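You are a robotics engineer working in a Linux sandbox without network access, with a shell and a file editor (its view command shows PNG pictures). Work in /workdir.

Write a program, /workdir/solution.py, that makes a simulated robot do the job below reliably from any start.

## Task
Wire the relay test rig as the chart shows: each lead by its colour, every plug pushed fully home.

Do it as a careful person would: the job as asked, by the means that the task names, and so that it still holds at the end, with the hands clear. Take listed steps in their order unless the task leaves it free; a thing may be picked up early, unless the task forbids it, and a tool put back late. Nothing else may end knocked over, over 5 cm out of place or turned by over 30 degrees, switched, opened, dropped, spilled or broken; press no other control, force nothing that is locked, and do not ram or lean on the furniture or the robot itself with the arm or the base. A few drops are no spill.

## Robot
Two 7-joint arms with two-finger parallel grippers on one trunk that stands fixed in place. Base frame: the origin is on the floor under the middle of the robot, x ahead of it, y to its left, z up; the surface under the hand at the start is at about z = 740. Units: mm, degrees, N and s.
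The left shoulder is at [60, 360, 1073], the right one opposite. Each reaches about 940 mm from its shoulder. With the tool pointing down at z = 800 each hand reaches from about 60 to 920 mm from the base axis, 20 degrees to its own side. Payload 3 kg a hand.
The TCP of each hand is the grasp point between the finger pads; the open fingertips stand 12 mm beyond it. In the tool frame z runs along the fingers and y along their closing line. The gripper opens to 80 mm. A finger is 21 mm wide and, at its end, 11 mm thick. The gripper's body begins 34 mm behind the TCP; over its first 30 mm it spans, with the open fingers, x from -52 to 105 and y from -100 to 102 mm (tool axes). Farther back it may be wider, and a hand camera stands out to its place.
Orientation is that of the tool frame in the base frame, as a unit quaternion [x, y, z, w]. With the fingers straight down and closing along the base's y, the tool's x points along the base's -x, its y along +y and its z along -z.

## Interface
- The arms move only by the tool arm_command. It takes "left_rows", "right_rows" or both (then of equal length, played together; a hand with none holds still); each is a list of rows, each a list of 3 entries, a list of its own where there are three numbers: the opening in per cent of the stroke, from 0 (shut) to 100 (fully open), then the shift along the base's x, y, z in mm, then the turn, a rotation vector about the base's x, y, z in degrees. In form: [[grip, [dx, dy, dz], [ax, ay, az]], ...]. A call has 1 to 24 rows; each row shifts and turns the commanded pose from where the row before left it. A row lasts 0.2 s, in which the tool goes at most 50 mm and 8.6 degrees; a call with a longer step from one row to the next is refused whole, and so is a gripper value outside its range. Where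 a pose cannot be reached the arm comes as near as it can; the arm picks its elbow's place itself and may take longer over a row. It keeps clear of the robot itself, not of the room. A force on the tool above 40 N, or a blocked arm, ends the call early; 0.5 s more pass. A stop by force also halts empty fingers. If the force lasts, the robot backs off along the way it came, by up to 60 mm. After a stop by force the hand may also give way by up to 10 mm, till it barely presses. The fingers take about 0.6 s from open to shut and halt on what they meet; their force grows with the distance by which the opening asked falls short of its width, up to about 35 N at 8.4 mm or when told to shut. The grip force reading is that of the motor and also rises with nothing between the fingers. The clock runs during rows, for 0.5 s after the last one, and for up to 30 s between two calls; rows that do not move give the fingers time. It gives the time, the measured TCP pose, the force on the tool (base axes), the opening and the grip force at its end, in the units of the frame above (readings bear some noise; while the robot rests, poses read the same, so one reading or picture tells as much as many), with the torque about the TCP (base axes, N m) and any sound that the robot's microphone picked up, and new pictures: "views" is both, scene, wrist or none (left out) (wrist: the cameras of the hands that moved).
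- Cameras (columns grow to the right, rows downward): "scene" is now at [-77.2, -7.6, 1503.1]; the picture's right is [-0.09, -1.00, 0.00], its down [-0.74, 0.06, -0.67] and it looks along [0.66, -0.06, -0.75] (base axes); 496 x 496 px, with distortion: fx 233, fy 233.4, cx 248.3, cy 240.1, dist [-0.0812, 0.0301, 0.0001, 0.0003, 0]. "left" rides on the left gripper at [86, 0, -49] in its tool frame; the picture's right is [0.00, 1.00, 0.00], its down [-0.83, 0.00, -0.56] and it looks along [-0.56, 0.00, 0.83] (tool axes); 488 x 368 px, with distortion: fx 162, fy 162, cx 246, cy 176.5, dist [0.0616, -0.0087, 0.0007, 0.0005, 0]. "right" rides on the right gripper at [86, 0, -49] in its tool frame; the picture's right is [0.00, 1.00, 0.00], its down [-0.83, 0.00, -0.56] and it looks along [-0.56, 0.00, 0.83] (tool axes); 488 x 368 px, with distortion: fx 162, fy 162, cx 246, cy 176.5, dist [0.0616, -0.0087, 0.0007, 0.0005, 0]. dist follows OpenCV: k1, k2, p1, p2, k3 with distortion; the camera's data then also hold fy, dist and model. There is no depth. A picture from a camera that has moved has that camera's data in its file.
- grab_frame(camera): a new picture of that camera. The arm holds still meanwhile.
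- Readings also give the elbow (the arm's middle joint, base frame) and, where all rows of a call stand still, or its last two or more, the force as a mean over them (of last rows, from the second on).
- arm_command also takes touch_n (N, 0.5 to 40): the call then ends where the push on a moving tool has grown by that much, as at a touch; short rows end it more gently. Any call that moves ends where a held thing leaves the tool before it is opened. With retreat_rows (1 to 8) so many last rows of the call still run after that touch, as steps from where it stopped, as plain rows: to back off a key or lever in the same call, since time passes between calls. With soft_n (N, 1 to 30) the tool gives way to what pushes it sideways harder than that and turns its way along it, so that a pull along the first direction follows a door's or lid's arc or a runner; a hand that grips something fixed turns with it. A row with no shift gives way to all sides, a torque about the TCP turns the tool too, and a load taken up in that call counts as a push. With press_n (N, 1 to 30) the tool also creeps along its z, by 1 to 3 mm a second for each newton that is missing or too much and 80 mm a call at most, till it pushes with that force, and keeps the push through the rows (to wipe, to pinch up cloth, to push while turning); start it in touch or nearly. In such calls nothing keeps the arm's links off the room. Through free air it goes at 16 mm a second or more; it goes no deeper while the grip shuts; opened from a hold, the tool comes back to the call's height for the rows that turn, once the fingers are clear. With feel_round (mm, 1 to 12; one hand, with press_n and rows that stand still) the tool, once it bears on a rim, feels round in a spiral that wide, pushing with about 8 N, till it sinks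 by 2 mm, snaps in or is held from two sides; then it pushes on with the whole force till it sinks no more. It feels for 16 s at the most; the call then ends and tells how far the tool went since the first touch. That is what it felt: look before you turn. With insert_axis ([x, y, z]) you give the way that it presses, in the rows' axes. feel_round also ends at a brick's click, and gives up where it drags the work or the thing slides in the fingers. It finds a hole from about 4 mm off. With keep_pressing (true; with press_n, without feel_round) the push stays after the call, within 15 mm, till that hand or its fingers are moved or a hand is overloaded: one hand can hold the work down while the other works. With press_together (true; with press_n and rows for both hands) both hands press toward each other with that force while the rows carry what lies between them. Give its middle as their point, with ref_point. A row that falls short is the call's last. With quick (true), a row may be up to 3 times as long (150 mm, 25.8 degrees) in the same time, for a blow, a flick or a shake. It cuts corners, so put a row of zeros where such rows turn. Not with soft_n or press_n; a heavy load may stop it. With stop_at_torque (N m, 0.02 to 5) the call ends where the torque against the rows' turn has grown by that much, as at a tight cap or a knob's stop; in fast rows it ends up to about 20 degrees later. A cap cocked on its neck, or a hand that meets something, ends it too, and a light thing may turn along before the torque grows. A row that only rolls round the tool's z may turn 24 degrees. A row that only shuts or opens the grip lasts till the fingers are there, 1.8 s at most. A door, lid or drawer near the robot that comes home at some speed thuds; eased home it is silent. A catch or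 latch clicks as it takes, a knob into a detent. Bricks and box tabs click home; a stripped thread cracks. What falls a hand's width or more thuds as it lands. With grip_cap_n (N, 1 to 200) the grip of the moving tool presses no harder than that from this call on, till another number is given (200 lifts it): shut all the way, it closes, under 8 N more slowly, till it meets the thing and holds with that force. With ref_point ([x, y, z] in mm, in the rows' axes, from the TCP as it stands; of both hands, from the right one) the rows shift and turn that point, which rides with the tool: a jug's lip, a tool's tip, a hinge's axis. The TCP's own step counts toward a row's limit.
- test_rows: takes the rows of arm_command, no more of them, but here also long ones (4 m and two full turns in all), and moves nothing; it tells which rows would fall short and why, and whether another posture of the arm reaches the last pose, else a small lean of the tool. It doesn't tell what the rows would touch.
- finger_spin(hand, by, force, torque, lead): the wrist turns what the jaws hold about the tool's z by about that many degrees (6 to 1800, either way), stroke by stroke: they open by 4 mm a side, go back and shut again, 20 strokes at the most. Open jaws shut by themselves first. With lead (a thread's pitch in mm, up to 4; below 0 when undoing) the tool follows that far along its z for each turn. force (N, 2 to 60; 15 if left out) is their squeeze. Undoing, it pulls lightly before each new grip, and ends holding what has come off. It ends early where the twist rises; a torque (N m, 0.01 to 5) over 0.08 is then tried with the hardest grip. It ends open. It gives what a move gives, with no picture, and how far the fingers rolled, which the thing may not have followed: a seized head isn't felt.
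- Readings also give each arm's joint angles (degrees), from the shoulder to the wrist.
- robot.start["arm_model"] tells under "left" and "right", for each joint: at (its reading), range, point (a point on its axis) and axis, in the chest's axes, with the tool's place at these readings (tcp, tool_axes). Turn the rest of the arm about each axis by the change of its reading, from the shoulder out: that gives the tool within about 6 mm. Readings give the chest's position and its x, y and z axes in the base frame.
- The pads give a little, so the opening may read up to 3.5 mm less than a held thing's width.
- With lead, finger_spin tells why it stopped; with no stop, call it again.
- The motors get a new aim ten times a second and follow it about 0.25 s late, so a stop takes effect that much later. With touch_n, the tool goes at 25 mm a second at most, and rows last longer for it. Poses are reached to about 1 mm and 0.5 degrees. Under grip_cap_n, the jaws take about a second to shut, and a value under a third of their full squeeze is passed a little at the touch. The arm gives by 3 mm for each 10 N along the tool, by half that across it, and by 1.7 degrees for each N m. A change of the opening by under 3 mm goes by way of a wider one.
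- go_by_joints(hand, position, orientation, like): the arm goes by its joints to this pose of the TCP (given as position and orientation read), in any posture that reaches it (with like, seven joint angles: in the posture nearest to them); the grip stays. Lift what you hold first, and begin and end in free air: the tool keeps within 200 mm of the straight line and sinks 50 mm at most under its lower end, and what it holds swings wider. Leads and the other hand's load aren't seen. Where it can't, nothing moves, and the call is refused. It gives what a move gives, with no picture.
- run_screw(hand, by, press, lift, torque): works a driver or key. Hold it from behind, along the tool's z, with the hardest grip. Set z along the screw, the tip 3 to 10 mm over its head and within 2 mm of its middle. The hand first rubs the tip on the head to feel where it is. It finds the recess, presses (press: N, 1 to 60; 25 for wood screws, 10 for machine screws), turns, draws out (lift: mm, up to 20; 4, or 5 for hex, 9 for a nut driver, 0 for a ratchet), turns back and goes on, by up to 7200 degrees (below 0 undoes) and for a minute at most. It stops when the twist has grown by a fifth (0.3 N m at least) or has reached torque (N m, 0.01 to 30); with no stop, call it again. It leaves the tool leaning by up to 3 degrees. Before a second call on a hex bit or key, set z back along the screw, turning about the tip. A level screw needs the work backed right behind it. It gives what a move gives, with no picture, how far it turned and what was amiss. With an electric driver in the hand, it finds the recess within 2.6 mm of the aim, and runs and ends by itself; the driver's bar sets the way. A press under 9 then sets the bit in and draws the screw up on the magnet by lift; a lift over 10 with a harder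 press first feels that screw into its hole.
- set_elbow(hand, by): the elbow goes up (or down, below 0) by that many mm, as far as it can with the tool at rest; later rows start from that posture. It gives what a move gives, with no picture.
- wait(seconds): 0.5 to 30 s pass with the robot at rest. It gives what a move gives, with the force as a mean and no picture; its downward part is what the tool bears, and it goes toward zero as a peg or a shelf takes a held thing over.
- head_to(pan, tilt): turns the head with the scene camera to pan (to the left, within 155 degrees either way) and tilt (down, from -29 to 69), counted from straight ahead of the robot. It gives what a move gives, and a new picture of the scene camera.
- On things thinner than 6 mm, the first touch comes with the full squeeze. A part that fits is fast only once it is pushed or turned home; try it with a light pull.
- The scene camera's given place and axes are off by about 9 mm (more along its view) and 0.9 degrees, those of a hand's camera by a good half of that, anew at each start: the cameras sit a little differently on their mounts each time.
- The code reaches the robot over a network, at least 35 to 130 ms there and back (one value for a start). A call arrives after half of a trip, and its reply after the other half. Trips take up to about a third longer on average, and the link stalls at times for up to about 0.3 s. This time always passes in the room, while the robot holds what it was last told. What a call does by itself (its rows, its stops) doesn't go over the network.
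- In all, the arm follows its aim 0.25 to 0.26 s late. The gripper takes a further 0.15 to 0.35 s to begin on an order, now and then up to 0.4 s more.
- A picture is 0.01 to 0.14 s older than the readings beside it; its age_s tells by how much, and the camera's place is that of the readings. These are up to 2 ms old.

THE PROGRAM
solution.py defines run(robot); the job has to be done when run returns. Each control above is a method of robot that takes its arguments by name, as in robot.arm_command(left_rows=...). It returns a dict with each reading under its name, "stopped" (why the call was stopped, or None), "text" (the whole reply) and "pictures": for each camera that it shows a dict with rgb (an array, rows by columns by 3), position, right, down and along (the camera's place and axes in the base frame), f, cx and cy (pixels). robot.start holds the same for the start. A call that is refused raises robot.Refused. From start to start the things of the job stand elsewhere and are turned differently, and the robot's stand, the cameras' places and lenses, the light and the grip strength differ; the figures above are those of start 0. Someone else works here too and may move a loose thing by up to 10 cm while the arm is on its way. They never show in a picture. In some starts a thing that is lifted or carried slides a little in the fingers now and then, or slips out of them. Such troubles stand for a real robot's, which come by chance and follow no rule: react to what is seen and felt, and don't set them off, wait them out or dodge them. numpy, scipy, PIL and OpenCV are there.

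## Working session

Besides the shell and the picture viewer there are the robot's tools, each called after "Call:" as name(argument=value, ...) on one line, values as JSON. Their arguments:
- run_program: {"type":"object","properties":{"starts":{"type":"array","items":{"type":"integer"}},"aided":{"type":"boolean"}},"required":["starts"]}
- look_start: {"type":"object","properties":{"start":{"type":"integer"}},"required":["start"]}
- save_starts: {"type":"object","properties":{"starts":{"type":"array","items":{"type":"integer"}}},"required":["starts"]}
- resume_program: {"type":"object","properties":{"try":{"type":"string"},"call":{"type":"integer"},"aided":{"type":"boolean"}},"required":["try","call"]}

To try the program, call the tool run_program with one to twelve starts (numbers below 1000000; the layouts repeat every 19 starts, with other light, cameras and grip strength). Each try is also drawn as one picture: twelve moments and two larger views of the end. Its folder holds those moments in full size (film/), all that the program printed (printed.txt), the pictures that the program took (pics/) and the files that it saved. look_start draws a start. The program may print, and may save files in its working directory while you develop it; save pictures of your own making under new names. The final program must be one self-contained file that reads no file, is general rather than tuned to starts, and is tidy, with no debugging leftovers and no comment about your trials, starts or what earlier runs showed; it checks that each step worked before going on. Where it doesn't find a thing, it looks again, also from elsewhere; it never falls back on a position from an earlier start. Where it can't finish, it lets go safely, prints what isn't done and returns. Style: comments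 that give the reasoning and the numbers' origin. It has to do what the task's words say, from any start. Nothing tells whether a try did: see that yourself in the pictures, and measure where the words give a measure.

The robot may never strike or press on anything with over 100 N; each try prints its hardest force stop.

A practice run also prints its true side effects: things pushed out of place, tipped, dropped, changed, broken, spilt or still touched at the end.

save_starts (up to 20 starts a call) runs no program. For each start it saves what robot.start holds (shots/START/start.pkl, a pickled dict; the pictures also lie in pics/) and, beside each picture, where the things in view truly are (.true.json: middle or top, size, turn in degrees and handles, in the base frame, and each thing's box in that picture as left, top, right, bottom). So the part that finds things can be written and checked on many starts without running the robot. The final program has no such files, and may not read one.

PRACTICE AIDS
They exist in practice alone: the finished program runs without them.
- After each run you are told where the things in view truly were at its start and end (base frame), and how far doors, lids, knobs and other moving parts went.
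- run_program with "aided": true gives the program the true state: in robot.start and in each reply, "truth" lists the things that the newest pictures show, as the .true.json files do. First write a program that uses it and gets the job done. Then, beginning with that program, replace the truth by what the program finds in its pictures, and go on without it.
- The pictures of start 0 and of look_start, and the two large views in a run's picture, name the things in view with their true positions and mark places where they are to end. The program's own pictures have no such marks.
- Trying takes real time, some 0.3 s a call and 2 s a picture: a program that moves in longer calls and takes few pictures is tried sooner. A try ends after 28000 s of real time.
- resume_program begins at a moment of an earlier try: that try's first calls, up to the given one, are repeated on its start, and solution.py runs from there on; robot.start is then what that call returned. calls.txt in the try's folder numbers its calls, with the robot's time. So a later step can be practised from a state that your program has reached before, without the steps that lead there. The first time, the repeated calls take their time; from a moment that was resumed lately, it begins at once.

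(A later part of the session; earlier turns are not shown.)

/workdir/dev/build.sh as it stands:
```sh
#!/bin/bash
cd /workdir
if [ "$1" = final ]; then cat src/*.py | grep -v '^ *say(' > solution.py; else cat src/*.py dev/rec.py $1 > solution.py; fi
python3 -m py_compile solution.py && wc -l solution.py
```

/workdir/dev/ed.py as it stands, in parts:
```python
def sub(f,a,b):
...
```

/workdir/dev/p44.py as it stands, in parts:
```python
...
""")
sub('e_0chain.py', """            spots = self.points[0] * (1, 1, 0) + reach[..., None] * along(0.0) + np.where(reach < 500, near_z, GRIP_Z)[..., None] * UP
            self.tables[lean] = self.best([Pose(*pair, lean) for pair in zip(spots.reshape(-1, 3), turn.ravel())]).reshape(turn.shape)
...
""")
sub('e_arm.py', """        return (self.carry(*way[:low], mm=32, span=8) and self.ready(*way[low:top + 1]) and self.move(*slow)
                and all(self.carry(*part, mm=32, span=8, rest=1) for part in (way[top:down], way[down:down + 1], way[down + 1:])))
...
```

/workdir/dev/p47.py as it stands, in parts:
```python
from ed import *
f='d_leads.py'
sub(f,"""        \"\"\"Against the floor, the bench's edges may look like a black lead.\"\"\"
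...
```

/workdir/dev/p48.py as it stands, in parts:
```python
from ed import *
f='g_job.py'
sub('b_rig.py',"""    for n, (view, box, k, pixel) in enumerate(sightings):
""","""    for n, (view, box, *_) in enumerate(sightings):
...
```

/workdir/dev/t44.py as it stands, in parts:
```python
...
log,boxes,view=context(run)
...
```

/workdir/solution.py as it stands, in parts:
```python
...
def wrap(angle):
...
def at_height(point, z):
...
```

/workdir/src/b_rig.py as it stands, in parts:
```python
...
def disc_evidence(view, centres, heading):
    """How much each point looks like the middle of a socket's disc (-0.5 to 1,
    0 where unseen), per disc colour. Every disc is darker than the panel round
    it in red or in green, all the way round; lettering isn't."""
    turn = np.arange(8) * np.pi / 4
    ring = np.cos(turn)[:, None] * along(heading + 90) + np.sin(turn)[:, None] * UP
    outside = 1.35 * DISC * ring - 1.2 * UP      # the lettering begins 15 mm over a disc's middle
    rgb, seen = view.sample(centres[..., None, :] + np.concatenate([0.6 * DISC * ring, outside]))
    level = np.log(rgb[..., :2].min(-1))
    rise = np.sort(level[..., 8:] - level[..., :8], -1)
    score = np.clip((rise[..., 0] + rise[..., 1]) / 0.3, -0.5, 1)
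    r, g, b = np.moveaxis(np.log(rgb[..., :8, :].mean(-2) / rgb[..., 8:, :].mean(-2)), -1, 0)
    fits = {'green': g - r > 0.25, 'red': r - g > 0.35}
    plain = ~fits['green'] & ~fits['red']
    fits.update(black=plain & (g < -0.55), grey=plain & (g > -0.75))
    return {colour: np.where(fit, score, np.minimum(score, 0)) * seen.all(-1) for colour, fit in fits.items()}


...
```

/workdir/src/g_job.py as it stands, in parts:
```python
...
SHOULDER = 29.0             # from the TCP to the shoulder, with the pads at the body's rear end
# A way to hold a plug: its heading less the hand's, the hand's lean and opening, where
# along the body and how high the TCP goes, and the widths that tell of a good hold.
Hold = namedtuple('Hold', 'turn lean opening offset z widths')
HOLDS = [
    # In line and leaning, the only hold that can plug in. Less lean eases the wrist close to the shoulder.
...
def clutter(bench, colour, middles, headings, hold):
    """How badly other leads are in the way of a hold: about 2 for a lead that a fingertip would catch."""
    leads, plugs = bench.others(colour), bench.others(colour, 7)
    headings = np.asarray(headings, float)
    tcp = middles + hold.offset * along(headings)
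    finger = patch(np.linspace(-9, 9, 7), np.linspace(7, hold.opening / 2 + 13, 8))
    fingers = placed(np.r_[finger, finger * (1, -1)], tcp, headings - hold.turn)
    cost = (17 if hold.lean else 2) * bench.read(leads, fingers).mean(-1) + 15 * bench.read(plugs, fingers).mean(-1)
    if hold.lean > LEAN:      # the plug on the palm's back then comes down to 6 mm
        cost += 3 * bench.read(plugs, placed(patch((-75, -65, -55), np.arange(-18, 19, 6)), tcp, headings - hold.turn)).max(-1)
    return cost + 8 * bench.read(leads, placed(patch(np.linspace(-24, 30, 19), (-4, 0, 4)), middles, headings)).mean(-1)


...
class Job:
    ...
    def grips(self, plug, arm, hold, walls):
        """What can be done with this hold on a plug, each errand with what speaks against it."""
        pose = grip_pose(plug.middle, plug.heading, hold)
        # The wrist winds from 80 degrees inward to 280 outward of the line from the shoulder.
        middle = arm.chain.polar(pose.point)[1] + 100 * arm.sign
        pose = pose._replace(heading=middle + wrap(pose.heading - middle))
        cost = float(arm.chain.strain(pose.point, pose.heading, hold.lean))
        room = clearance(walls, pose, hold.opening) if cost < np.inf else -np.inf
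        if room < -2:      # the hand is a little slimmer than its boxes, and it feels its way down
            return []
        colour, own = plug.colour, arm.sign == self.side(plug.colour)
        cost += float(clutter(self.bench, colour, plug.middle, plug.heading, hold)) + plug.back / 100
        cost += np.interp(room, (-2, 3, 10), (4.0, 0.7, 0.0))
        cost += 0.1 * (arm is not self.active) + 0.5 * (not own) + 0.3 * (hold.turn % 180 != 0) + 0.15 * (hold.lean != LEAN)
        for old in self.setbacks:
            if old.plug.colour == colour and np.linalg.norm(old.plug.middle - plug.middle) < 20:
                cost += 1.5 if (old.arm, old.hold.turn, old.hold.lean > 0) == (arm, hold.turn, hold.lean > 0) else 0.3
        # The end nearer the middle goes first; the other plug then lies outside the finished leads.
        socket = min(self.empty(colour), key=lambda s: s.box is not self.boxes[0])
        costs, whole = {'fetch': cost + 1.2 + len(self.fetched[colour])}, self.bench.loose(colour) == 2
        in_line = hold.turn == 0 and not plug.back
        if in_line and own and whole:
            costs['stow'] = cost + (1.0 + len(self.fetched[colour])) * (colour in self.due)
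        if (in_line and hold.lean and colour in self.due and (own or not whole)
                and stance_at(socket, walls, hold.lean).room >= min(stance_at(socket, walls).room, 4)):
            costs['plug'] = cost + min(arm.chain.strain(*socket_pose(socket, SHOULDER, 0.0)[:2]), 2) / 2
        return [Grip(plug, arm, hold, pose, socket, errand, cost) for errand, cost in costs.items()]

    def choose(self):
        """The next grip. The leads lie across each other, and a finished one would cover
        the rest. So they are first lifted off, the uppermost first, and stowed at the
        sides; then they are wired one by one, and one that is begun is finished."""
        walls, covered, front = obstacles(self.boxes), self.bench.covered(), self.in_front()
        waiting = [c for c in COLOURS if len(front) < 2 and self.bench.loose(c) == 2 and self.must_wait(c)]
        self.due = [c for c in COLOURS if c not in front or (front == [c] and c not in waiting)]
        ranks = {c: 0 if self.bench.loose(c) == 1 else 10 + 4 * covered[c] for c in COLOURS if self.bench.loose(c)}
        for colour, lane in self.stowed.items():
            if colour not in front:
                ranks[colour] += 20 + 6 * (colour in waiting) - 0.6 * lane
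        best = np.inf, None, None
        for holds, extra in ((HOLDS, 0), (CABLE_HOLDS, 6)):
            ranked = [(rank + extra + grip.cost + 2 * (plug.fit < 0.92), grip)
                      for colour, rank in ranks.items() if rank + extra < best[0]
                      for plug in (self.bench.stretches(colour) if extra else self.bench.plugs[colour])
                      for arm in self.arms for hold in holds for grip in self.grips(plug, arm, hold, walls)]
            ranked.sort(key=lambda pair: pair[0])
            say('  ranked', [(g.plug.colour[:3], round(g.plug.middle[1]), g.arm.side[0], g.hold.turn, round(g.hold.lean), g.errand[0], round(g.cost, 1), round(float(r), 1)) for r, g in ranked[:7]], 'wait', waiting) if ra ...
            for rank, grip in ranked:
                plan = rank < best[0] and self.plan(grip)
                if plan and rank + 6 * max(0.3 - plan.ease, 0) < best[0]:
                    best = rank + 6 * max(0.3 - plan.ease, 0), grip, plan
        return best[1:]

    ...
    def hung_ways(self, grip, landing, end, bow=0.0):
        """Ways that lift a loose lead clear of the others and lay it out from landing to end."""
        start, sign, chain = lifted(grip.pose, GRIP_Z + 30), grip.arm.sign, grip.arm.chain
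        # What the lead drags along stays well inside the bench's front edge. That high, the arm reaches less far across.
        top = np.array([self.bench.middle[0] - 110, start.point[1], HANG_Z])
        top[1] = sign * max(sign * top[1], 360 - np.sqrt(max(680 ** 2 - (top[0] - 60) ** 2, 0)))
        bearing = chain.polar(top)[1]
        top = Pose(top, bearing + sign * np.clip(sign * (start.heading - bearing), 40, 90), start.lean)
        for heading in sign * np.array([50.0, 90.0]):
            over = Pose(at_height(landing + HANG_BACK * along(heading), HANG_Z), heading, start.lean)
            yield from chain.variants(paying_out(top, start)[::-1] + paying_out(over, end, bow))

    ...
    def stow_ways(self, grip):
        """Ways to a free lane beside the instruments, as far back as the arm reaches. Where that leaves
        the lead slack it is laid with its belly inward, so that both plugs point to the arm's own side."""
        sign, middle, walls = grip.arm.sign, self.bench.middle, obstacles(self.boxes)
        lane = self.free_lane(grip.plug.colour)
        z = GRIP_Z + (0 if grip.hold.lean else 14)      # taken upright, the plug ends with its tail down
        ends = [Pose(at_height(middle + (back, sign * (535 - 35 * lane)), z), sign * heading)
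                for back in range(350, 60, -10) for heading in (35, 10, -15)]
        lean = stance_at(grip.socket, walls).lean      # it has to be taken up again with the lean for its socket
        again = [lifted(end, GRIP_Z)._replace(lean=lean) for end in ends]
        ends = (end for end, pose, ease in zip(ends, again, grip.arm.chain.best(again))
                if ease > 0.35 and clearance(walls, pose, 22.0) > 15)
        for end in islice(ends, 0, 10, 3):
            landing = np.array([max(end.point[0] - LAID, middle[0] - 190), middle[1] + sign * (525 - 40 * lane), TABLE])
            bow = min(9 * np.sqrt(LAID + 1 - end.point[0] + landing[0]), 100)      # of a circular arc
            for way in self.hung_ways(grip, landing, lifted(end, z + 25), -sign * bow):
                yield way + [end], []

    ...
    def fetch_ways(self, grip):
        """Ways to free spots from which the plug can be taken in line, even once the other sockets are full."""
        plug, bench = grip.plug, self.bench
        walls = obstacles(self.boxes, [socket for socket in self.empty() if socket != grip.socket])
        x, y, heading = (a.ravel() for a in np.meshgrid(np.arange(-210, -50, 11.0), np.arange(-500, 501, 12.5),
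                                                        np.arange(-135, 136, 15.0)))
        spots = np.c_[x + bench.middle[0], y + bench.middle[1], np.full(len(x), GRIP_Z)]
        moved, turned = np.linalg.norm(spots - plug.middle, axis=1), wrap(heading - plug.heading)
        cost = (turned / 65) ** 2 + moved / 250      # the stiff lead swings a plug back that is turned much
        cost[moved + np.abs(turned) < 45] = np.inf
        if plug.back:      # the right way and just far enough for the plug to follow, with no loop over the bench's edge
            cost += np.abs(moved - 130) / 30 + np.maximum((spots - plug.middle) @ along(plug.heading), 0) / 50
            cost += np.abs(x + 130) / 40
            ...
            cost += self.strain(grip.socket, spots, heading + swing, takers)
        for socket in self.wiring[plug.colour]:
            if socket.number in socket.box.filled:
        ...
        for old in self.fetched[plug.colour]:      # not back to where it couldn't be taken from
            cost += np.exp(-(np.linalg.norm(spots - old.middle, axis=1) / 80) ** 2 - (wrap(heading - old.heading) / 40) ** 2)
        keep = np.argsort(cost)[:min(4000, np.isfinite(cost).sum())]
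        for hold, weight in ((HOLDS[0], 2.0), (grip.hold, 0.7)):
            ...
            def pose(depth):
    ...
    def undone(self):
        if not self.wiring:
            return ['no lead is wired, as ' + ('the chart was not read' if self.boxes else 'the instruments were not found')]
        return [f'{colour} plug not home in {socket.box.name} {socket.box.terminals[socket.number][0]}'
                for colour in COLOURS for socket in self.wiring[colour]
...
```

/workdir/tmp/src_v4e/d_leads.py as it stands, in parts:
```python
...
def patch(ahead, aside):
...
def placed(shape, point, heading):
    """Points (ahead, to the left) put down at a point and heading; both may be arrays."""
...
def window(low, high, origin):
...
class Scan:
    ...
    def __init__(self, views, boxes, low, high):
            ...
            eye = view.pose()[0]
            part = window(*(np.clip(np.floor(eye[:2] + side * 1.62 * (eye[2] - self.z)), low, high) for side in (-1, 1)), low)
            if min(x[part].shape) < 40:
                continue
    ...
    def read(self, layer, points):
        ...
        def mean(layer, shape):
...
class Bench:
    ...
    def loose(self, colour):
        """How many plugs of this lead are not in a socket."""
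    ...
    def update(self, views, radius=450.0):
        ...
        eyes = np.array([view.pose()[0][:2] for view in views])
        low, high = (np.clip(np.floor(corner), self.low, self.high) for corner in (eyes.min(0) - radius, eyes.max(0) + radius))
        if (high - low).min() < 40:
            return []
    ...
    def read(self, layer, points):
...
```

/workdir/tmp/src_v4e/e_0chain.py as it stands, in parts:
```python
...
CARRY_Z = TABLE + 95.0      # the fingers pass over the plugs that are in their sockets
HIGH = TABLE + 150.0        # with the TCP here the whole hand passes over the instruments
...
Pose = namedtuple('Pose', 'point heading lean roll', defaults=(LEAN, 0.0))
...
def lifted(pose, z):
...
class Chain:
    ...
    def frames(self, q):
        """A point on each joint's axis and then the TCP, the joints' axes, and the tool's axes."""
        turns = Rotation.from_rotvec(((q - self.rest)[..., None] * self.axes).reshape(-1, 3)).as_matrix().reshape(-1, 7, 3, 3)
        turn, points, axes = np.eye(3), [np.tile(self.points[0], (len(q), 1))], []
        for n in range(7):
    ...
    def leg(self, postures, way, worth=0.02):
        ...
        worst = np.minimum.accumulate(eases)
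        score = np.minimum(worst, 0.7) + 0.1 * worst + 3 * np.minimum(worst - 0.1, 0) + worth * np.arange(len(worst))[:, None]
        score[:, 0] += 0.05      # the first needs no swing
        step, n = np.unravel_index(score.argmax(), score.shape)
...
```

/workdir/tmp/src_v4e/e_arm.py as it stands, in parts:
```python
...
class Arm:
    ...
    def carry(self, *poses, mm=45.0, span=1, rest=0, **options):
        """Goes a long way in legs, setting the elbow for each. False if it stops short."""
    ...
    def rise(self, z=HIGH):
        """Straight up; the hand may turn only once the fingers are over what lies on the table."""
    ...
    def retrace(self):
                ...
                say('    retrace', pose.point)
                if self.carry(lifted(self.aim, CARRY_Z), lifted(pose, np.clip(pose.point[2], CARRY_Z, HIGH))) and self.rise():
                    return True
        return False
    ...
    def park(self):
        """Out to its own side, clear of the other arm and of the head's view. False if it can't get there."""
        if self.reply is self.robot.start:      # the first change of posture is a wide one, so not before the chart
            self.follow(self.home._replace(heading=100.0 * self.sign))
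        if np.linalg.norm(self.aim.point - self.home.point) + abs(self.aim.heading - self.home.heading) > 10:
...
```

```bash
cd /workdir/dev && cat > p49.py <<'EOF'
from ed import *
sub('b_rig.py',"    r, g, b = np.moveaxis(np.log(rgb[..., :8, :].mean(-2) / rgb[..., 8:, :].mean(-2)), -1, 0)",
    "    r, g = np.moveaxis(np.log(rgb[..., :8, :2].mean(-2) / rgb[..., 8:, :2].mean(-2)), -1, 0)")
f='d_leads.py'
sub(f,"""            part = window(*(np.clip(np.floor(eye[:2] + side * 1.62 * (eye[2] - self.z)), low, high) for side in (-1, 1)), low)
""","""            reach = np.tan(np.radians(58.3)) * (eye[2] - self.z)
            part = window(*(np.clip(np.floor(eye[:2] + side * reach), low, high) for side in (-1, 1)), low)
""")
sub(f,"""        low, high = (np.clip(np.floor(corner), self.low, self.high) for corner in (eyes.min(0) - radius, eyes.max(0) + radius))
""","""        low, high = np.clip(np.floor([eyes.min(0) - radius, eyes.max(0) + radius]), self.low, self.high)
""")
f='e_0chain.py'
sub(f,"""        turns = Rotation.from_rotvec(((q - self.rest)[..., None] * self.axes).reshape(-1, 3)).as_matrix().reshape(-1, 7, 3, 3)
""","""        twists = (q - self.rest)[..., None] * self.axes
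        turns = Rotation.from_rotvec(twists.reshape(-1, 3)).as_matrix().reshape(-1, 7, 3, 3)
""")
sub(f,"""        score = np.minimum(worst, 0.7) + 0.1 * worst + 3 * np.minimum(worst - 0.1, 0) + worth * np.arange(len(worst))[:, None]
""","""        # Ease over 0.7 gains little, and under 0.1 the arm is about to stop short.
        score = np.minimum(worst, 0.7) + 0.1 * worst + 3 * np.minimum(worst - 0.1, 0)
        score += worth * np.arange(len(worst))[:, None]
""")
f='e_arm.py'
sub(f,"""                if self.carry(lifted(self.aim, CARRY_Z), lifted(pose, np.clip(pose.point[2], CARRY_Z, HIGH))) and self.rise():
""","""                back = lifted(pose, np.clip(pose.point[2], CARRY_Z, HIGH))
                if self.carry(lifted(self.aim, CARRY_Z), back) and self.rise():
""")
f='g_job.py'
sub(f,"""        cost += 3 * bench.read(plugs, placed(patch((-75, -65, -55), np.arange(-18, 19, 6)), tcp, headings - hold.turn)).max(-1)
""","""        back = placed(patch((-75, -65, -55), np.arange(-18, 19, 6)), tcp, headings - hold.turn)
        cost += 3 * bench.read(plugs, back).max(-1)
""")
sub(f,"""            cost += np.exp(-(np.linalg.norm(spots - old.middle, axis=1) / 80) ** 2 - (wrap(heading - old.heading) / 40) ** 2)
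""","""            apart = np.linalg.norm(spots - old.middle, axis=1)
            cost += np.exp(-(apart / 80) ** 2 - (wrap(heading - old.heading) / 40) ** 2)
""")
sub(f,"""            return ['no lead is wired, as ' + ('the chart was not read' if self.boxes else 'the instruments were not found')]
""","""            return ['all leads, as ' + ('the chart was not read' if self.boxes else 'the instruments were not found')]
""")
sub(f,'''        """What can be done with this hold on a plug, each errand with what speaks against it."""''',
'''        """What can be done with this hold on a plug, each errand with what speaks against it.
        A cost of 1 is about as bad as one more errand; a grip that has just failed costs more than that."""''')
sub(f,"""        ranks = {c: 0 if self.bench.loose(c) == 1""","""        # The ranks lie farther apart than the costs of usable grips: begun 0, in front 10, stowed 30.
        ranks = {c: 0 if self.bench.loose(c) == 1""")
sub(f,"""        ends = [Pose(at_height(middle + (back, sign * (535 - 35 * lane)), z), sign * heading)
""","""        # The outer lane keeps 75 mm from the bench's side, and a finger fits between two lanes.
        ends = [Pose(at_height(middle + (back, sign * (535 - 35 * lane)), z), sign * heading)
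""")
sub(f,"""        # What the lead drags along stays well inside the bench's front edge. That high, the arm reaches less far across.
""","""        # What the lead drags along stays well inside the bench's front edge.
        # That high, the leaning hand reaches no more than 680 mm from the shoulder.
""")
sub(f,"""        x, y, heading = (a.ravel() for a in""","""        # The spots cover the strip from 70 mm inside the bench's front edge to a hand's room before the panels.
        x, y, heading = (a.ravel() for a in""")
sub(f,"""# A way to hold a plug: its heading less the hand's, the hand's lean and opening, where
# along the body and how high the TCP goes, and the widths that tell of a good hold.
""","""# A way to hold a plug: its heading less the hand's, the hand's lean and opening, where
# along the body and how high the TCP goes, and the widths that tell of a good hold.
# Between the pads the body reads 11 mm across its flats and 13 across its edges, the cable 2 to 3.
""")
EOF
python3 p49.py && cd .. && dev/build.sh final && awk 'length>124{print FNR": "$0}' solution.py; cd dev; python3 t44.py 035_start279 290 339 | tail -2 | cut -c1-200; python3 t41.py 1 2>&1 | tail -3 | cut -c1-200; cp -r ../src ../tmp/src_v4f; sed -n '1,12p' ../solution.py; tail -75 ../solution.py
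```

```text
1848 solution.py
  way stow blue right [8.85] (array([ 890.47, -565.87,  756.7 ]), -35, 44.0)
1.6s (Plug(colour='blue', middle=array([ 547.84, -478.12,  746.  ]), heading=-123.22624895149885, fit=1.2294513, back=0.0), Hold(turn=0, lean=41.0, opening=22.0, offset=-12.0, z=756.7, widths=(10.5, 1
039_start279 148 [1. 1. 0.] [26, 23] [28, -13] 21s
039_start293 149 [0. 1. 0.] [21, 24] [-9, 11] 8s
039_start296 150 [0. 1. 0.] [26, 25] [5, 9] 7s
"""Wires the relay test rig as its chart shows.

1. The hand cameras find the three instruments by their sockets, and read the chart.
2. The leads are lifted off each other, the uppermost first, and laid beside the instruments.
3. Lead by lead, each plug is gripped in line, felt into its socket and pushed till it snaps.
4. Every plug is measured from above, at once and again at the end, and pushed anew if it stands out.

After every errand the table is looked at again and the next grip is chosen
afresh, so a plug that slipped or was moved is simply taken where it now lies.
Lengths are in mm, angles in degrees and forces in N, in the base frame."""
from collections import Counter, namedtuple
from itertools import chain as chained, islice
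        it is unseen, before a lead is taken by its cable or shifted on and on."""
        plugs, colour = self.bench.plugs, grip.plug.colour
        if grip.errand == 'plug':
            return any(self.bench.loose(c) and not plugs[c] for c in COLOURS)
        return len(plugs[colour]) < self.bench.loose(colour) and (grip.plug.back > 0 or len(self.fetched[colour]) == 3)

    def wire(self):
        """Works till all sockets are full or no way is left."""
        searches = 0
        for _ in range(45):      # the job takes 15 errands when all goes well
            if not self.empty():
                self.check_all()
                if not self.empty():
                    return
            grip, plan = self.choose()
            if searches < (3 if grip else 7) and (not grip or self.worth_a_search(grip)):
                dx, z = ((0, 40), (40, 10), (-40, 80))[searches % 3]
                spots = np.array([(220, 480), (0, 480), (-185, 420), (-185, 180), (-185, -60)]) + (dx, 0)
                for arm in self.arms:
                    self.overview(arm, spots, HIGH + z)
                searches += 1
            elif grip:
                worked = self.handle(grip, plan)
                if not worked:
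                    self.setbacks.append(grip)
                self.look_after(grip, worked)
            else:
                break
        self.check_all()

    def look_after(self, grip, worked):
        """Looks where the lead has gone, and at those that it may have moved."""
        arm, colour = grip.arm, grip.plug.colour
        if not self.bench.loose(colour):
            return
        if arm.rise():
            self.bench.update([arm.look()])
        spots = [(-185, 300)]
        if colour in self.stowed or not worked:
            spots.insert(0, (0, 480))
        if self.in_front() or not worked:
            spots += [(-185, 50), (-185, -200)]
        self.overview(arm, spots)

    def let_go(self):
        """Puts down whatever the hands hold."""
        for arm in self.arms:
            arm.resync()
            if arm.opening == 0:
                self.set_down(arm, GRIP_Z, 22.0)

    def run(self):
        front = self.find_jig()
        if front is not None and self.find_instruments(front) and self.read_wiring():
            self.wire()

    def undone(self):
        if not self.wiring:
            return ['all leads, as ' + ('the chart was not read' if self.boxes else 'the instruments were not found')]
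        return [f'{colour} plug not home in {socket.box.name} {socket.box.terminals[socket.number][0]}'
                for colour in COLOURS for socket in self.wiring[colour]
                if socket in self.empty() or not self.seated.get(socket)]


def run(robot):
    job = Job(robot)
    try:
        job.run()
    except robot.Refused as refusal:
        print(f'A move was refused: {refusal}')
        job.let_go()
    for arm in job.arms:
        arm.park()
    undone = job.undone()
    print('Not done: ' + '; '.join(undone) if undone else 'The rig is wired as the chart shows.')
```

```bash
cd /workdir && python3 - <<'EOF'
s=open('src/e_arm.py').read()
a="""        if self.reply is self.robot.start:      # the first change of posture is a wide one, so not before the chart
"""
b="""        # The first change of posture is a wide one, so it isn't made close to the chart.
        if self.reply['time'] == self.robot.start['time']:
"""
assert a in s; open('src/e_arm.py','w').write(s.replace(a,b))
EOF
dev/build.sh final && cp solution.py tmp/final1.py && md5sum solution.py
```

```text
1849 solution.py
23ceb1c3f1c0d6e3360cdbacccaf49d7  solution.py
```

Call:
run_program(starts=[955,956,957,960,962,965,968,963,959,966,958,953])

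```text
start 955: the program ran to its end; ended at 1367 s after 873 calls; force stops 1, the hardest at 40 N; side effects: none; picture: runs/040_start955/film.png
truly, at the start (base frame, mm): red test lead middle [337.0, 57.0, 742.0]; red banana plug middle [323.0, 293.0, 746.0], turned -151.0 degrees; red banana plug middle [351.0, -180.0, 746.0], turned 37.0 degrees; blue test lead middle [441.0, -73.0, 743.0]; blue banana plug middle [392.0, 158.0, 746.0], turned -170.0 degrees; blue banana plug middle [491.0, -304.0, 746.0], turned 9.0 degrees; green test lead middle [427.0, -25.0, 742.0]; green banana plug middle [444.0, 211.0, 746.0], turned 164.0 degrees; green banana plug middle [415.0, -261.0, 746.0], turned 179.0 degrees; yellow test lead middle [521.0, 95.0, 742.0]; yellow banana plug middle [534.0, 329.0, 746.0], turned 63.0 degrees; yellow banana plug middle [496.0, -138.0, 746.0], turned -175.0 degrees; black test lead middle [520.0, 5.0, 743.0]; black banana plug middle [516.0, 240.0, 746.0], turned -170.0 degrees; black banana plug middle [517.0, -230.0, 746.0], turned -11.0 degrees; milliohm meter middle [671.0, -230.0, 802.0], turned -99.0 degrees
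truly, at the end (base frame, mm): red test lead middle [463.0, 151.0, 760.0]; red banana plug middle [589.0, 93.0, 792.0], turned 90.0 degrees; red banana plug middle [582.0, 221.0, 792.0], turned 92.0 degrees; blue test lead middle [454.0, -120.0, 763.0]; blue banana plug middle [570.0, -214.0, 792.0], turned -99.0 degrees; blue banana plug middle [584.0, -67.0, 792.0], turned -92.0 degrees; green test lead middle [463.0, 205.0, 766.0]; green banana plug middle [579.0, 310.0, 792.0], turned 92.0 degrees; green banana plug middle [591.0, 133.0, 792.0], turned -122.0 degrees; yellow test lead middle [460.0, -131.0, 763.0]; yellow banana plug middle [562.0, -259.0, 792.0], turned 82.0 degrees; black test lead middle [468.0, 157.0, 763.0]; black banana plug middle [580.0, 266.0, 792.0], turned 93.0 degrees; black banana plug middle [587.0, 53.0, 792.0], turned 89.0 degrees; adapter plate middle [412.0, -960.0, 752.0], turned -86.0 degrees; yellow scrap tray middle [497.0, 990.0, 754.0], turned -90.0 degrees
The rig is wired as the chart shows.

start 956: the program ran to its end; ended at 1496 s after 869 calls; force stops 0; side effects: none; picture: runs/040_start956/film.png
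truly, at the start (base frame, mm): red test lead middle [423.0, -157.0, 742.0]; red banana plug middle [403.0, 79.0, 746.0], turned -150.0 degrees; red banana plug middle [444.0, -393.0, 746.0], turned 38.0 degrees; blue test lead middle [438.0, 5.0, 742.0]; blue banana plug middle [430.0, 241.0, 746.0], turned -11.0 degrees; blue banana plug middle [448.0, -232.0, 746.0], turned 35.0 degrees; green test lead middle [477.0, -25.0, 742.0]; green banana plug middle [471.0, 212.0, 746.0], turned -147.0 degrees; green banana plug middle [481.0, -262.0, 746.0], turned 144.0 degrees; yellow test lead middle [527.0, 21.0, 742.0]; yellow banana plug middle [524.0, 258.0, 746.0], turned -153.0 degrees; yellow banana plug middle [529.0, -216.0, 746.0], turned 130.0 degrees; black test lead middle [570.0, 98.0, 742.0]; black banana plug middle [565.0, 335.0, 746.0], turned -19.0 degrees; black banana plug middle [577.0, -139.0, 746.0], turned 15.0 degrees; milliohm meter middle [719.0, -284.0, 802.0], turned -95.0 degrees
truly, at the end (base frame, mm): red test lead middle [527.0, 61.0, 761.0]; red banana plug middle [641.0, 160.0, 792.0], turned 105.0 degrees; red banana plug middle [650.0, 22.0, 792.0], turned 99.0 degrees; blue test lead middle [520.0, -201.0, 763.0]; blue banana plug middle [617.0, -277.0, 792.0], turned 86.0 degrees; blue banana plug middle [668.0, -137.0, 792.0], turned 97.0 degrees; green test lead middle [514.0, 129.0, 765.0]; green banana plug middle [645.0, 62.0, 792.0], turned 77.0 degrees; green banana plug middle [617.0, 247.0, 792.0], turned 110.0 degrees; yellow test lead middle [523.0, -203.0, 767.0]; yellow banana plug middle [613.0, -322.0, 792.0], turned 45.0 degrees; black test lead middle [529.0, 67.0, 763.0]; black banana plug middle [629.0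, 203.0, 792.0], turned 105.0 degrees; black banana plug middle [654.0, -18.0, 792.0], turned 98.0 degrees; yellow scrap tray middle [547.0, 940.0, 754.0], turned -90.0 degrees; adapter plate middle [462.0, -1010.0, 752.0], turned -86.0 degrees
The rig is wired as the chart shows.

start 957: the program ran to its end; ended at 1405 s after 823 calls; force stops 0; side effects: none; picture: runs/040_start957/film.png
truly, at the start (base frame, mm): red test lead middle [345.0, -87.0, 742.0]; red banana plug middle [347.0, 150.0, 746.0], turned -155.0 degrees; red banana plug middle [344.0, -324.0, 746.0], turned 33.0 degrees; blue test lead middle [405.0, -53.0, 742.0]; blue banana plug middle [432.0, 182.0, 746.0], turned -37.0 degrees; blue banana plug middle [383.0, -289.0, 746.0], turned 36.0 degrees; green test lead middle [453.0, -220.0, 743.0]; green banana plug middle [477.0, 14.0, 749.0], turned -18.0 degrees; green banana plug middle [469.0, -456.0, 746.0], turned 10.0 degrees; yellow test lead middle [499.0, -143.0, 743.0]; yellow banana plug middle [458.0, 89.0, 746.0], turned -168.0 degrees; yellow banana plug middle [561.0, -371.0, 746.0], turned 180.0 degrees; black test lead middle [492.0, -57.0, 742.0]; black banana plug middle [472.0, 179.0, 746.0], turned 14.0 degrees; black banana plug middle [515.0, -293.0, 746.0], turned 12.0 degrees; milliohm meter middle [692.0, -377.0, 802.0], turned -96.0 degrees
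truly, at the end (base frame, mm): red test lead middle [482.0, -21.0, 763.0]; red banana plug middle [595.0, 52.0, 792.0], turned 100.0 degrees; red banana plug middle [618.0, -64.0, 792.0], turned -95.0 degrees; blue test lead middle [472.0, -296.0, 768.0]; blue banana plug middle [589.0, -367.0, 792.0], turned -96.0 degrees; blue banana plug middle [605.0, -223.0, 792.0], turned 85.0 degrees; green test lead middle [480.0, 41.0, 764.0]; green banana plug middle [622.0, -24.0, 792.0], turned 86.0 degrees; green banana plug middle [579.0, 141.0, 792.0], turned 105.0 degrees; yellow test lead middle [480.0, -286.0, 771.0]; yellow banana plug middle [585.0, -412.0, 792.0], turned -96.0 degrees; yellow banana plug middle [609.0, -183.0, 792.0], turned 86.0 degrees; black test lead middle [482.0, -13.0, 764.0]; black banana plug middle [587.0, 97.0, 792.0], turned 100.0 degrees; black banana plug middle [616.0, -104.0, 792.0], turned -95.0 degrees; yellow scrap tray middle [497.0, 840.0, 754.0], turned -90.0 degrees
The rig is wired as the chart shows.

start 960: the program ran to its end; ended at 1470 s after 885 calls; force stops 0; side effects: none; picture: runs/040_start960/film.png
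truly, at the start (base frame, mm): red test lead middle [325.0, 125.0, 742.0]; red banana plug middle [323.0, 362.0, 746.0], turned -154.0 degrees; red banana plug middle [328.0, -112.0, 746.0], turned 34.0 degrees; blue test lead middle [388.0, 14.0, 742.0]; blue banana plug middle [379.0, 250.0, 746.0], turned -11.0 degrees; blue banana plug middle [400.0, -223.0, 746.0], turned 35.0 degrees; green test lead middle [479.0, -62.0, 743.0]; green banana plug middle [430.0, 169.0, 746.0], turned -169.0 degrees; green banana plug middle [548.0, -286.0, 746.0], turned -148.0 degrees; yellow test lead middle [517.0, -13.0, 742.0]; yellow banana plug middle [563.0, 219.0, 746.0], turned 72.0 degrees; yellow banana plug middle [486.0, -248.0, 746.0], turned 29.0 degrees; black test lead middle [549.0, 122.0, 742.0]; black banana plug middle [559.0, 358.0, 746.0], turned -30.0 degrees; black banana plug middle [527.0, -113.0, 746.0], turned -16.0 degrees; bench supply middle [689.0, 320.0, 802.0], turned -89.0 degrees
truly, at the end (base frame, mm): red test lead middle [470.0, 206.0, 763.0]; red banana plug middle [586.0, 274.0, 792.0], turned 91.0 degrees; red banana plug middle [601.0, 141.0, 792.0], turned 90.0 degrees; blue test lead middle [462.0, -63.0, 761.0]; blue banana plug middle [599.0, -19.0, 792.0], turned 90.0 degrees; blue banana plug middle [563.0, -155.0, 792.0], turned -96.0 degrees; green test lead middle [472.0, 259.0, 765.0]; green banana plug middle [584.0, 364.0, 792.0], turned 90.0 degrees; green banana plug middle [602.0, 181.0, 792.0], turned 93.0 degrees; yellow test lead middle [464.0, -80.0, 764.0]; yellow banana plug middle [558.0, -200.0, 792.0], turned 81.0 degrees; yellow banana plug middle [600.0, 21.0, 792.0], turned 90.0 degrees; black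 test lead middle [478.0, 206.0, 763.0]; black banana plug middle [586.0, 319.0, 792.0], turned 119.0 degrees; black banana plug middle [600.0, 101.0, 792.0], turned 95.0 degrees; adapter plate middle [412.0, -910.0, 752.0], turned -86.0 degrees
The rig is wired as the chart shows.

start 962: the program ran to its end; ended at 1372 s after 837 calls; force stops 0; side effects: none; picture: runs/040_start962/film.png
truly, at the start (base frame, mm): red test lead middle [351.0, 63.0, 742.0]; red banana plug middle [339.0, 300.0, 746.0], turned -152.0 degrees; red banana plug middle [363.0, -173.0, 746.0], turned 36.0 degrees; blue test lead middle [389.0, 69.0, 742.0]; blue banana plug middle [385.0, 305.0, 746.0], turned -12.0 degrees; blue banana plug middle [395.0, -169.0, 746.0], turned 34.0 degrees; green test lead middle [436.0, -7.0, 742.0]; green banana plug middle [425.0, 230.0, 746.0], turned -146.0 degrees; green banana plug middle [446.0, -244.0, 746.0], turned 146.0 degrees; yellow test lead middle [521.0, 105.0, 743.0]; yellow banana plug middle [482.0, 337.0, 746.0], turned 0.0 degrees; yellow banana plug middle [538.0, -129.0, 746.0], turned -3.0 degrees; black test lead middle [519.0, -13.0, 742.0]; black banana plug middle [519.0, 224.0, 746.0], turned -6.0 degrees; black banana plug middle [538.0, -250.0, 746.0], turned 21.0 degrees; milliohm meter middle [683.0, -225.0, 802.0], turned -95.0 degrees
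truly, at the end (base frame, mm): red test lead middle [438.0, 139.0, 763.0]; red banana plug middle [569.0, 211.0, 792.0], turned 95.0 degrees; red banana plug middle [554.0, 83.0, 792.0], turned 92.0 degrees; blue test lead middle [443.0, -150.0, 765.0]; blue banana plug middle [580.0, -219.0, 792.0], turned -46.0 degrees; blue banana plug middle [555.0, -76.0, 792.0], turned 91.0 degrees; green test lead middle [437.0, 202.0, 762.0]; green banana plug middle [562.0, 301.0, 792.0], turned 88.0 degrees; green banana plug middle [553.0, 124.0, 792.0], turned 90.0 degrees; yellow test lead middle [454.0, -151.0, 761.0]; yellow banana plug middle [577.0, -264.0, 792.0], turned 85.0 degrees; yellow banana plug middle [555.0, -36.0, 792.0], turned -90.0 degrees; black test lead middle [442.0, 141.0, 762.0]; black banana plug middle [553.0, 44.0, 792.0], turned 91.0 degrees; black banana plug middle [565.0, 256.0, 792.0], turned -91.0 degrees; adapter plate middle [412.0, -960.0, 752.0], turned -86.0 degrees
The rig is wired as the chart shows.

start 965: the program ran to its end; ended at 1490 s after 908 calls; force stops 0; side effects: none; picture: runs/040_start965/film.png
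truly, at the start (base frame, mm): red test lead middle [380.0, -49.0, 742.0]; red banana plug middle [362.0, 187.0, 746.0], turned -108.0 degrees; red banana plug middle [393.0, -286.0, 746.0], turned 57.0 degrees; blue test lead middle [423.0, 119.0, 742.0]; blue banana plug middle [442.0, 352.0, 746.0], turned 2.0 degrees; blue banana plug middle [399.0, -113.0, 746.0], turned -175.0 degrees; green test lead middle [427.0, -42.0, 743.0]; green banana plug middle [379.0, 190.0, 746.0], turned 123.0 degrees; green banana plug middle [449.0, -277.0, 746.0], turned -173.0 degrees; yellow test lead middle [473.0, 28.0, 742.0]; yellow banana plug middle [453.0, 264.0, 746.0], turned -151.0 degrees; yellow banana plug middle [493.0, -208.0, 746.0], turned 140.0 degrees; black test lead middle [517.0, -33.0, 742.0]; black banana plug middle [508.0, 204.0, 746.0], turned -17.0 degrees; black banana plug middle [527.0, -270.0, 746.0], turned 15.0 degrees; bench supply middle [664.0, 261.0, 802.0], turned -95.0 degrees
truly, at the end (base frame, mm): red test lead middle [457.0, 155.0, 762.0]; red banana plug middle [558.0, 225.0, 792.0], turned 89.0 degrees; red banana plug middle [600.0, 93.0, 792.0], turned -93.0 degrees; blue test lead middle [467.0, -109.0, 764.0]; blue banana plug middle [583.0, -203.0, 792.0], turned -103.0 degrees; blue banana plug middle [596.0, -67.0, 792.0], turned -89.0 degrees; green test lead middle [466.0, 224.0, 760.0]; green banana plug middle [601.0, 133.0, 792.0], turned 89.0 degrees; green banana plug middle [564.0, 315.0, 792.0], turned 101.0 degrees; yellow test lead middle [471.0, -111.0, 763.0]; yellow banana plug middle [597.0, -27.0, 792.0], turned 91.0 degrees; yellow banana plug middle [573.0, -247.0, 792.0], turned -103.0 degrees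; black test lead middle [464.0, 158.0, 767.0]; black banana plug middle [599.0, 53.0, 792.0], turned -97.0 degrees; black banana plug middle [562.0, 270.0, 792.0], turned 114.0 degrees; adapter plate middle [412.0, -960.0, 752.0], turned -86.0 degrees
The rig is wired as the chart shows.

start 968: the program ran to its end; ended at 1420 s after 878 calls; force stops 0; side effects: none; picture: runs/040_start968/film.png
truly, at the start (base frame, mm): red test lead middle [366.0, 43.0, 742.0]; red banana plug middle [364.0, 281.0, 746.0], turned -155.0 degrees; red banana plug middle [367.0, -193.0, 746.0], turned 37.0 degrees; blue test lead middle [466.0, 168.0, 742.0]; blue banana plug middle [470.0, 405.0, 746.0], turned -13.0 degrees; blue banana plug middle [464.0, -69.0, 746.0], turned 15.0 degrees; green test lead middle [417.0, -52.0, 742.0]; green banana plug middle [459.0, 182.0, 746.0], turned -162.0 degrees; green banana plug middle [374.0, -284.0, 746.0], turned 138.0 degrees; yellow test lead middle [518.0, 157.0, 745.0]; yellow banana plug middle [550.0, 391.0, 746.0], turned -28.0 degrees; yellow banana plug middle [459.0, -72.0, 759.0], turned 9.0 degrees; black test lead middle [502.0, 49.0, 742.0]; black banana plug middle [486.0, 286.0, 746.0], turned -26.0 degrees; black banana plug middle [519.0, -188.0, 746.0], turned 25.0 degrees; milliohm meter middle [669.0, -253.0, 802.0], turned -117.0 degrees
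truly, at the end (base frame, mm): red test lead middle [435.0, 148.0, 763.0]; red banana plug middle [549.0, 79.0, 792.0], turned 89.0 degrees; red banana plug middle [567.0, 217.0, 792.0], turned 86.0 degrees; blue test lead middle [446.0, -117.0, 763.0]; blue banana plug middle [547.0, -81.0, 792.0], turned -93.0 degrees; blue banana plug middle [578.0, -205.0, 792.0], turned -117.0 degrees; green test lead middle [444.0, 222.0, 763.0]; green banana plug middle [549.0, 119.0, 792.0], turned 94.0 degrees; green banana plug middle [573.0, 307.0, 792.0], turned 87.0 degrees; yellow test lead middle [436.0, -120.0, 763.0]; yellow banana plug middle [548.0, -41.0, 792.0], turned -91.0 degrees; yellow banana plug middle [557.0, -245.0, 792.0], turned -132.0 degrees; black test lead middle [444.0, 155.0, 763.0]; black banana plug middle [549.0, 39.0, 792.0], turned 97.0 degrees; black banana plug middle [570.0, 262.0, 792.0], turned 88.0 degrees; adapter plate middle [412.0, -960.0, 752.0], turned -86.0 degrees
The rig is wired as the chart shows.

start 963: the program ran to its end; ended at 1361 s after 844 calls; force stops 0; side effects: none; picture: runs/040_start963/film.png
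truly, at the start (base frame, mm): red test lead middle [496.0, 14.0, 742.0]; red banana plug middle [484.0, 251.0, 746.0], turned -152.0 degrees; red banana plug middle [508.0, -222.0, 746.0], turned 36.0 degrees; blue test lead middle [589.0, 124.0, 742.0]; blue banana plug middle [639.0, 355.0, 746.0], turned -18.0 degrees; blue banana plug middle [541.0, -109.0, 746.0], turned 10.0 degrees; green test lead middle [596.0, -78.0, 742.0]; green banana plug middle [610.0, 159.0, 746.0], turned -14.0 degrees; green banana plug middle [580.0, -314.0, 746.0], turned 136.0 degrees; yellow test lead middle [621.0, 0.0, 742.0]; yellow banana plug middle [615.0, 237.0, 746.0], turned -144.0 degrees; yellow banana plug middle [627.0, -237.0, 746.0], turned 111.0 degrees; black test lead middle [683.0, 29.0, 742.0]; black banana plug middle [668.0, 266.0, 746.0], turned -17.0 degrees; black banana plug middle [702.0, -207.0, 746.0], turned 17.0 degrees; milliohm meter middle [828.0, -273.0, 802.0], turned -91.0 degrees
truly, at the end (base frame, mm): red test lead middle [597.0, 77.0, 765.0]; red banana plug middle [712.0, 157.0, 792.0], turned 96.0 degrees; red banana plug middle [731.0, 34.0, 792.0], turned 97.0 degrees; blue test lead middle [614.0, -182.0, 763.0]; blue banana plug middle [725.0, -272.0, 792.0], turned 90.0 degrees; green test lead middle [595.0, 143.0, 765.0]; green banana plug middle [726.0, 74.0, 792.0], turned 113.0 degrees; green banana plug middle [703.0, 246.0, 792.0], turned 97.0 degrees; yellow test lead middle [619.0, -198.0, 763.0]; yellow banana plug middle [725.0, -317.0, 792.0], turned 90.0 degrees; black test lead middle [602.0, 83.0, 763.0]; black banana plug middle [733.0, -6.0, 792.0], turned -92.0 degrees; black banana plug middle [707.0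, 201.0, 792.0], turned 98.0 degrees; yellow scrap tray middle [647.0, 940.0, 754.0], turned -90.0 degrees
The rig is wired as the chart shows.

start 959: the program ran to its end; ended at 1536 s after 960 calls; force stops 0; side effects: none; picture: runs/040_start959/film.png
truly, at the start (base frame, mm): red test lead middle [284.0, -67.0, 742.0]; red banana plug middle [289.0, 170.0, 746.0], turned -156.0 degrees; red banana plug middle [278.0, -304.0, 746.0], turned 32.0 degrees; blue test lead middle [337.0, -68.0, 742.0]; blue banana plug middle [356.0, 168.0, 746.0], turned -17.0 degrees; blue banana plug middle [319.0, -304.0, 746.0], turned 28.0 degrees; green test lead middle [444.0, -104.0, 742.0]; green banana plug middle [447.0, 133.0, 746.0], turned -106.0 degrees; green banana plug middle [436.0, -341.0, 746.0], turned 121.0 degrees; yellow test lead middle [404.0, 71.0, 742.0]; yellow banana plug middle [382.0, 307.0, 746.0], turned -148.0 degrees; yellow banana plug middle [425.0, -165.0, 746.0], turned 135.0 degrees; black test lead middle [467.0, 23.0, 742.0]; black banana plug middle [461.0, 260.0, 746.0], turned -19.0 degrees; black banana plug middle [474.0, -214.0, 746.0], turned 25.0 degrees; milliohm meter middle [637.0, -282.0, 802.0], turned -103.0 degrees
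truly, at the end (base frame, mm): red test lead middle [386.0, 78.0, 764.0]; red banana plug middle [514.0, 154.0, 792.0], turned 93.0 degrees; red banana plug middle [506.0, 25.0, 792.0], turned 99.0 degrees; blue test lead middle [405.0, -197.0, 766.0]; blue banana plug middle [519.0, -135.0, 792.0], turned -86.0 degrees; blue banana plug middle [537.0, -258.0, 792.0], turned 77.0 degrees; green test lead middle [383.0, 155.0, 768.0]; green banana plug middle [509.0, 244.0, 792.0], turned 93.0 degrees; green banana plug middle [503.0, 65.0, 792.0], turned -85.0 degrees; yellow test lead middle [401.0, -190.0, 766.0]; yellow banana plug middle [515.0, -95.0, 792.0], turned 94.0 degrees; yellow banana plug middle [527.0, -302.0, 792.0], turned -82.0 degrees; black test lead middle [397.0, 84.0, 763.0]; black banana plug middle [511.0, 199.0, 792.0], turned 95.0 degrees; black banana plug middle [510.0, -15.0, 792.0], turned -102.0 degrees; yellow scrap tray middle [447.0, 940.0, 754.0], turned -90.0 degrees
The rig is wired as the chart shows.

start 966: the program ran to its end; ended at 1476 s after 910 calls; force stops 0; side effects: none; picture: runs/040_start966/film.png
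truly, at the start (base frame, mm): red test lead middle [285.0, -118.0, 742.0]; red banana plug middle [296.0, 119.0, 746.0], turned -157.0 degrees; red banana plug middle [274.0, -355.0, 746.0], turned 31.0 degrees; blue test lead middle [328.0, 35.0, 742.0]; blue banana plug middle [321.0, 272.0, 746.0], turned -11.0 degrees; blue banana plug middle [336.0, -202.0, 746.0], turned 35.0 degrees; green test lead middle [402.0, -95.0, 742.0]; green banana plug middle [392.0, 142.0, 746.0], turned -146.0 degrees; green banana plug middle [411.0, -331.0, 746.0], turned 145.0 degrees; yellow test lead middle [434.0, 32.0, 742.0]; yellow banana plug middle [428.0, 268.0, 746.0], turned -152.0 degrees; yellow banana plug middle [440.0, -205.0, 746.0], turned 131.0 degrees; black test lead middle [462.0, -91.0, 742.0]; black banana plug middle [474.0, 145.0, 746.0], turned -23.0 degrees; black banana plug middle [453.0, -328.0, 746.0], turned 11.0 degrees; milliohm meter middle [625.0, -266.0, 802.0], turned -95.0 degrees
truly, at the end (base frame, mm): red test lead middle [403.0, 98.0, 762.0]; red banana plug middle [500.0, 34.0, 792.0], turned 98.0 degrees; red banana plug middle [546.0, 161.0, 792.0], turned 98.0 degrees; blue test lead middle [397.0, -208.0, 766.0]; blue banana plug middle [516.0, -125.0, 792.0], turned -85.0 degrees; blue banana plug middle [522.0, -258.0, 792.0], turned 85.0 degrees; green test lead middle [397.0, 149.0, 762.0]; green banana plug middle [496.0, 74.0, 792.0], turned 95.0 degrees; green banana plug middle [534.0, 250.0, 792.0], turned 96.0 degrees; yellow test lead middle [399.0, -197.0, 764.0]; yellow banana plug middle [518.0, -302.0, 792.0], turned -97.0 degrees; yellow banana plug middle [512.0, -85.0, 792.0], turned 96.0 degrees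; black test lead middle [404.0, 89.0, 767.0]; black banana plug middle [504.0, -5.0, 792.0], turned 102.0 degrees; black banana plug middle [540.0, 205.0, 792.0], turned 98.0 degrees; yellow scrap tray middle [447.0, 940.0, 754.0], turned -90.0 degrees
The rig is wired as the chart shows.

start 958: the program ran to its end; ended at 1686 s after 1076 calls; force stops 0; side effects: none; picture: runs/040_start958/film.png
truly, at the start (base frame, mm): red test lead middle [299.0, -111.0, 742.0]; red banana plug middle [282.0, 126.0, 746.0], turned -151.0 degrees; red banana plug middle [316.0, -347.0, 746.0], turned 38.0 degrees; blue test lead middle [337.0, -151.0, 742.0]; blue banana plug middle [326.0, 86.0, 746.0], turned -10.0 degrees; blue banana plug middle [350.0, -388.0, 746.0], turned 36.0 degrees; green test lead middle [387.0, -231.0, 742.0]; green banana plug middle [381.0, 6.0, 746.0], turned -147.0 degrees; green banana plug middle [392.0, -468.0, 746.0], turned 145.0 degrees; yellow test lead middle [438.0, -25.0, 742.0]; yellow banana plug middle [460.0, 211.0, 746.0], turned -159.0 degrees; yellow banana plug middle [414.0, -261.0, 746.0], turned 124.0 degrees; black test lead middle [490.0, -229.0, 742.0]; black banana plug middle [492.0, 8.0, 746.0], turned -21.0 degrees; black banana plug middle [489.0, -466.0, 746.0], turned 13.0 degrees; milliohm meter middle [619.0, -362.0, 802.0], turned -97.0 degrees
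truly, at the end (base frame, mm): red test lead middle [414.0, 3.0, 762.0]; red banana plug middle [525.0, 75.0, 792.0], turned 87.0 degrees; red banana plug middle [549.0, -55.0, 792.0], turned -95.0 degrees; blue test lead middle [405.0, -268.0, 763.0]; blue banana plug middle [536.0, -214.0, 792.0], turned 85.0 degrees; blue banana plug middle [517.0, -349.0, 792.0], turned -97.0 degrees; green test lead middle [423.0, 74.0, 763.0]; green banana plug middle [552.0, -15.0, 792.0], turned -95.0 degrees; green banana plug middle [530.0, 165.0, 792.0], turned 100.0 degrees; yellow test lead middle [408.0, -273.0, 764.0]; yellow banana plug middle [539.0, -175.0, 792.0], turned 86.0 degrees; yellow banana plug middle [511.0, -394.0, 792.0], turned -97.0 degrees; black test lead middle [419.0, 16.0, 766.0]; black banana plug middle [546.0, -95.0, 792.0], turned -94.0 degrees; black banana plug middle [528.0, 120.0, 792.0], turned 88.0 degrees
The rig is wired as the chart shows.

start 953: the program ran to its end; ended at 1397 s after 843 calls; force stops 0; side effects: none; picture: runs/040_start953/film.png
truly, at the start (base frame, mm): red test lead middle [504.0, -58.0, 742.0]; red banana plug middle [490.0, 179.0, 746.0], turned -151.0 degrees; red banana plug middle [518.0, -295.0, 746.0], turned 37.0 degrees; blue test lead middle [551.0, 47.0, 742.0]; blue banana plug middle [552.0, 283.0, 746.0], turned -13.0 degrees; blue banana plug middle [552.0, -191.0, 746.0], turned 33.0 degrees; green test lead middle [608.0, -120.0, 742.0]; green banana plug middle [604.0, 107.0, 746.0], turned 166.0 degrees; green banana plug middle [671.0, -344.0, 746.0], turned 16.0 degrees; yellow test lead middle [662.0, 113.0, 743.0]; yellow banana plug middle [675.0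, 349.0, 746.0], turned -170.0 degrees; yellow banana plug middle [672.0, -124.0, 747.0], turned -81.0 degrees; black test lead middle [656.0, -92.0, 745.0]; black banana plug middle [676.0, 145.0, 746.0], turned 1.0 degrees; black banana plug middle [628.0, -328.0, 746.0], turned -11.0 degrees; milliohm meter middle [824.0, -259.0, 802.0], turned -91.0 degrees
truly, at the end (base frame, mm): red test lead middle [586.0, 91.0, 764.0]; red banana plug middle [717.0, 155.0, 792.0], turned 91.0 degrees; red banana plug middle [706.0, 39.0, 792.0], turned -94.0 degrees; blue test lead middle [584.0, -181.0, 765.0]; blue banana plug middle [693.0, -121.0, 792.0], turned -95.0 degrees; green test lead middle [591.0, 161.0, 764.0]; green banana plug middle [709.0, 78.0, 792.0], turned 90.0 degrees; green banana plug middle [715.0, 246.0, 792.0], turned -92.0 degrees; yellow test lead middle [594.0, -188.0, 767.0]; black test lead middle [591.0, 92.0, 764.0]; black banana plug middle [716.0, 201.0, 792.0], turned 91.0 degrees; black banana plug middle [702.0, -1.0, 792.0], turned 86.0 degrees; yellow scrap tray middle [647.0, 940.0, 754.0], turned -90.0 degrees
The rig is wired as the chart shows.
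```

```bash
cd /workdir; ls runs/040_start955; ls runs/040_start955/pics | wc -l; ls runs/040_start955/pics | tail -4; head -c 700 runs/040_start955/calls.txt; echo; grep -ciE 'limit|left the tool|thud' runs/040_start*/calls.txt | tr '\n' ' '
```

```text
calls.txt
film
film.png
pics
printed.txt
solution.py
224
925_left.json
925_left.png
929_left.json
929_left.png
1 13.2 s test_rows
2 16.3 s arm_command
3 16.4 s test_rows
4 17.2 s arm_command
5 21.8 s go_by_joints
6 21.9 s test_rows
7 23.0 s arm_command
8 23.1 s test_rows
9 26.0 s arm_command
10 26.1 s test_rows
11 26.9 s arm_command
12 31.9 s go_by_joints
13 31.9 s test_rows
14 33.1 s arm_command
15 34.7 s set_elbow
16 34.7 s test_rows
17 38.3 s arm_command
18 39.0 s arm_command
19 39.2 s test_rows
20 41.0 s arm_command
21 41.7 s arm_command
22 41.9 s test_rows
23 43.6 s arm_command
24 44.3 s arm_command
25 44.6 s test_rows
26 47.7 s arm_command
27 48.4 s arm_command
28 49.2 s test_rows
29 54.1 s arm_command
30 54.1 s test_rows
31 57.0 s arm_command
32 58.5 s set_elbow
33 58.5 s test_rows
34 61.9 s a
runs/040_start953/calls.txt:0 runs/040_start955/calls.txt:0 runs/040_start956/calls.txt:0 runs/040_start957/calls.txt:0 runs/040_start958/calls.txt:0 runs/040_start959/calls.txt:0 runs/040_start960/calls.txt:0 runs/040_start962/calls.txt:0 runs/040_start963/calls.txt:0 runs/040_start965/calls.txt:0 runs/040_start966/calls.txt:0 runs/040_start968/calls.txt:0 
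```

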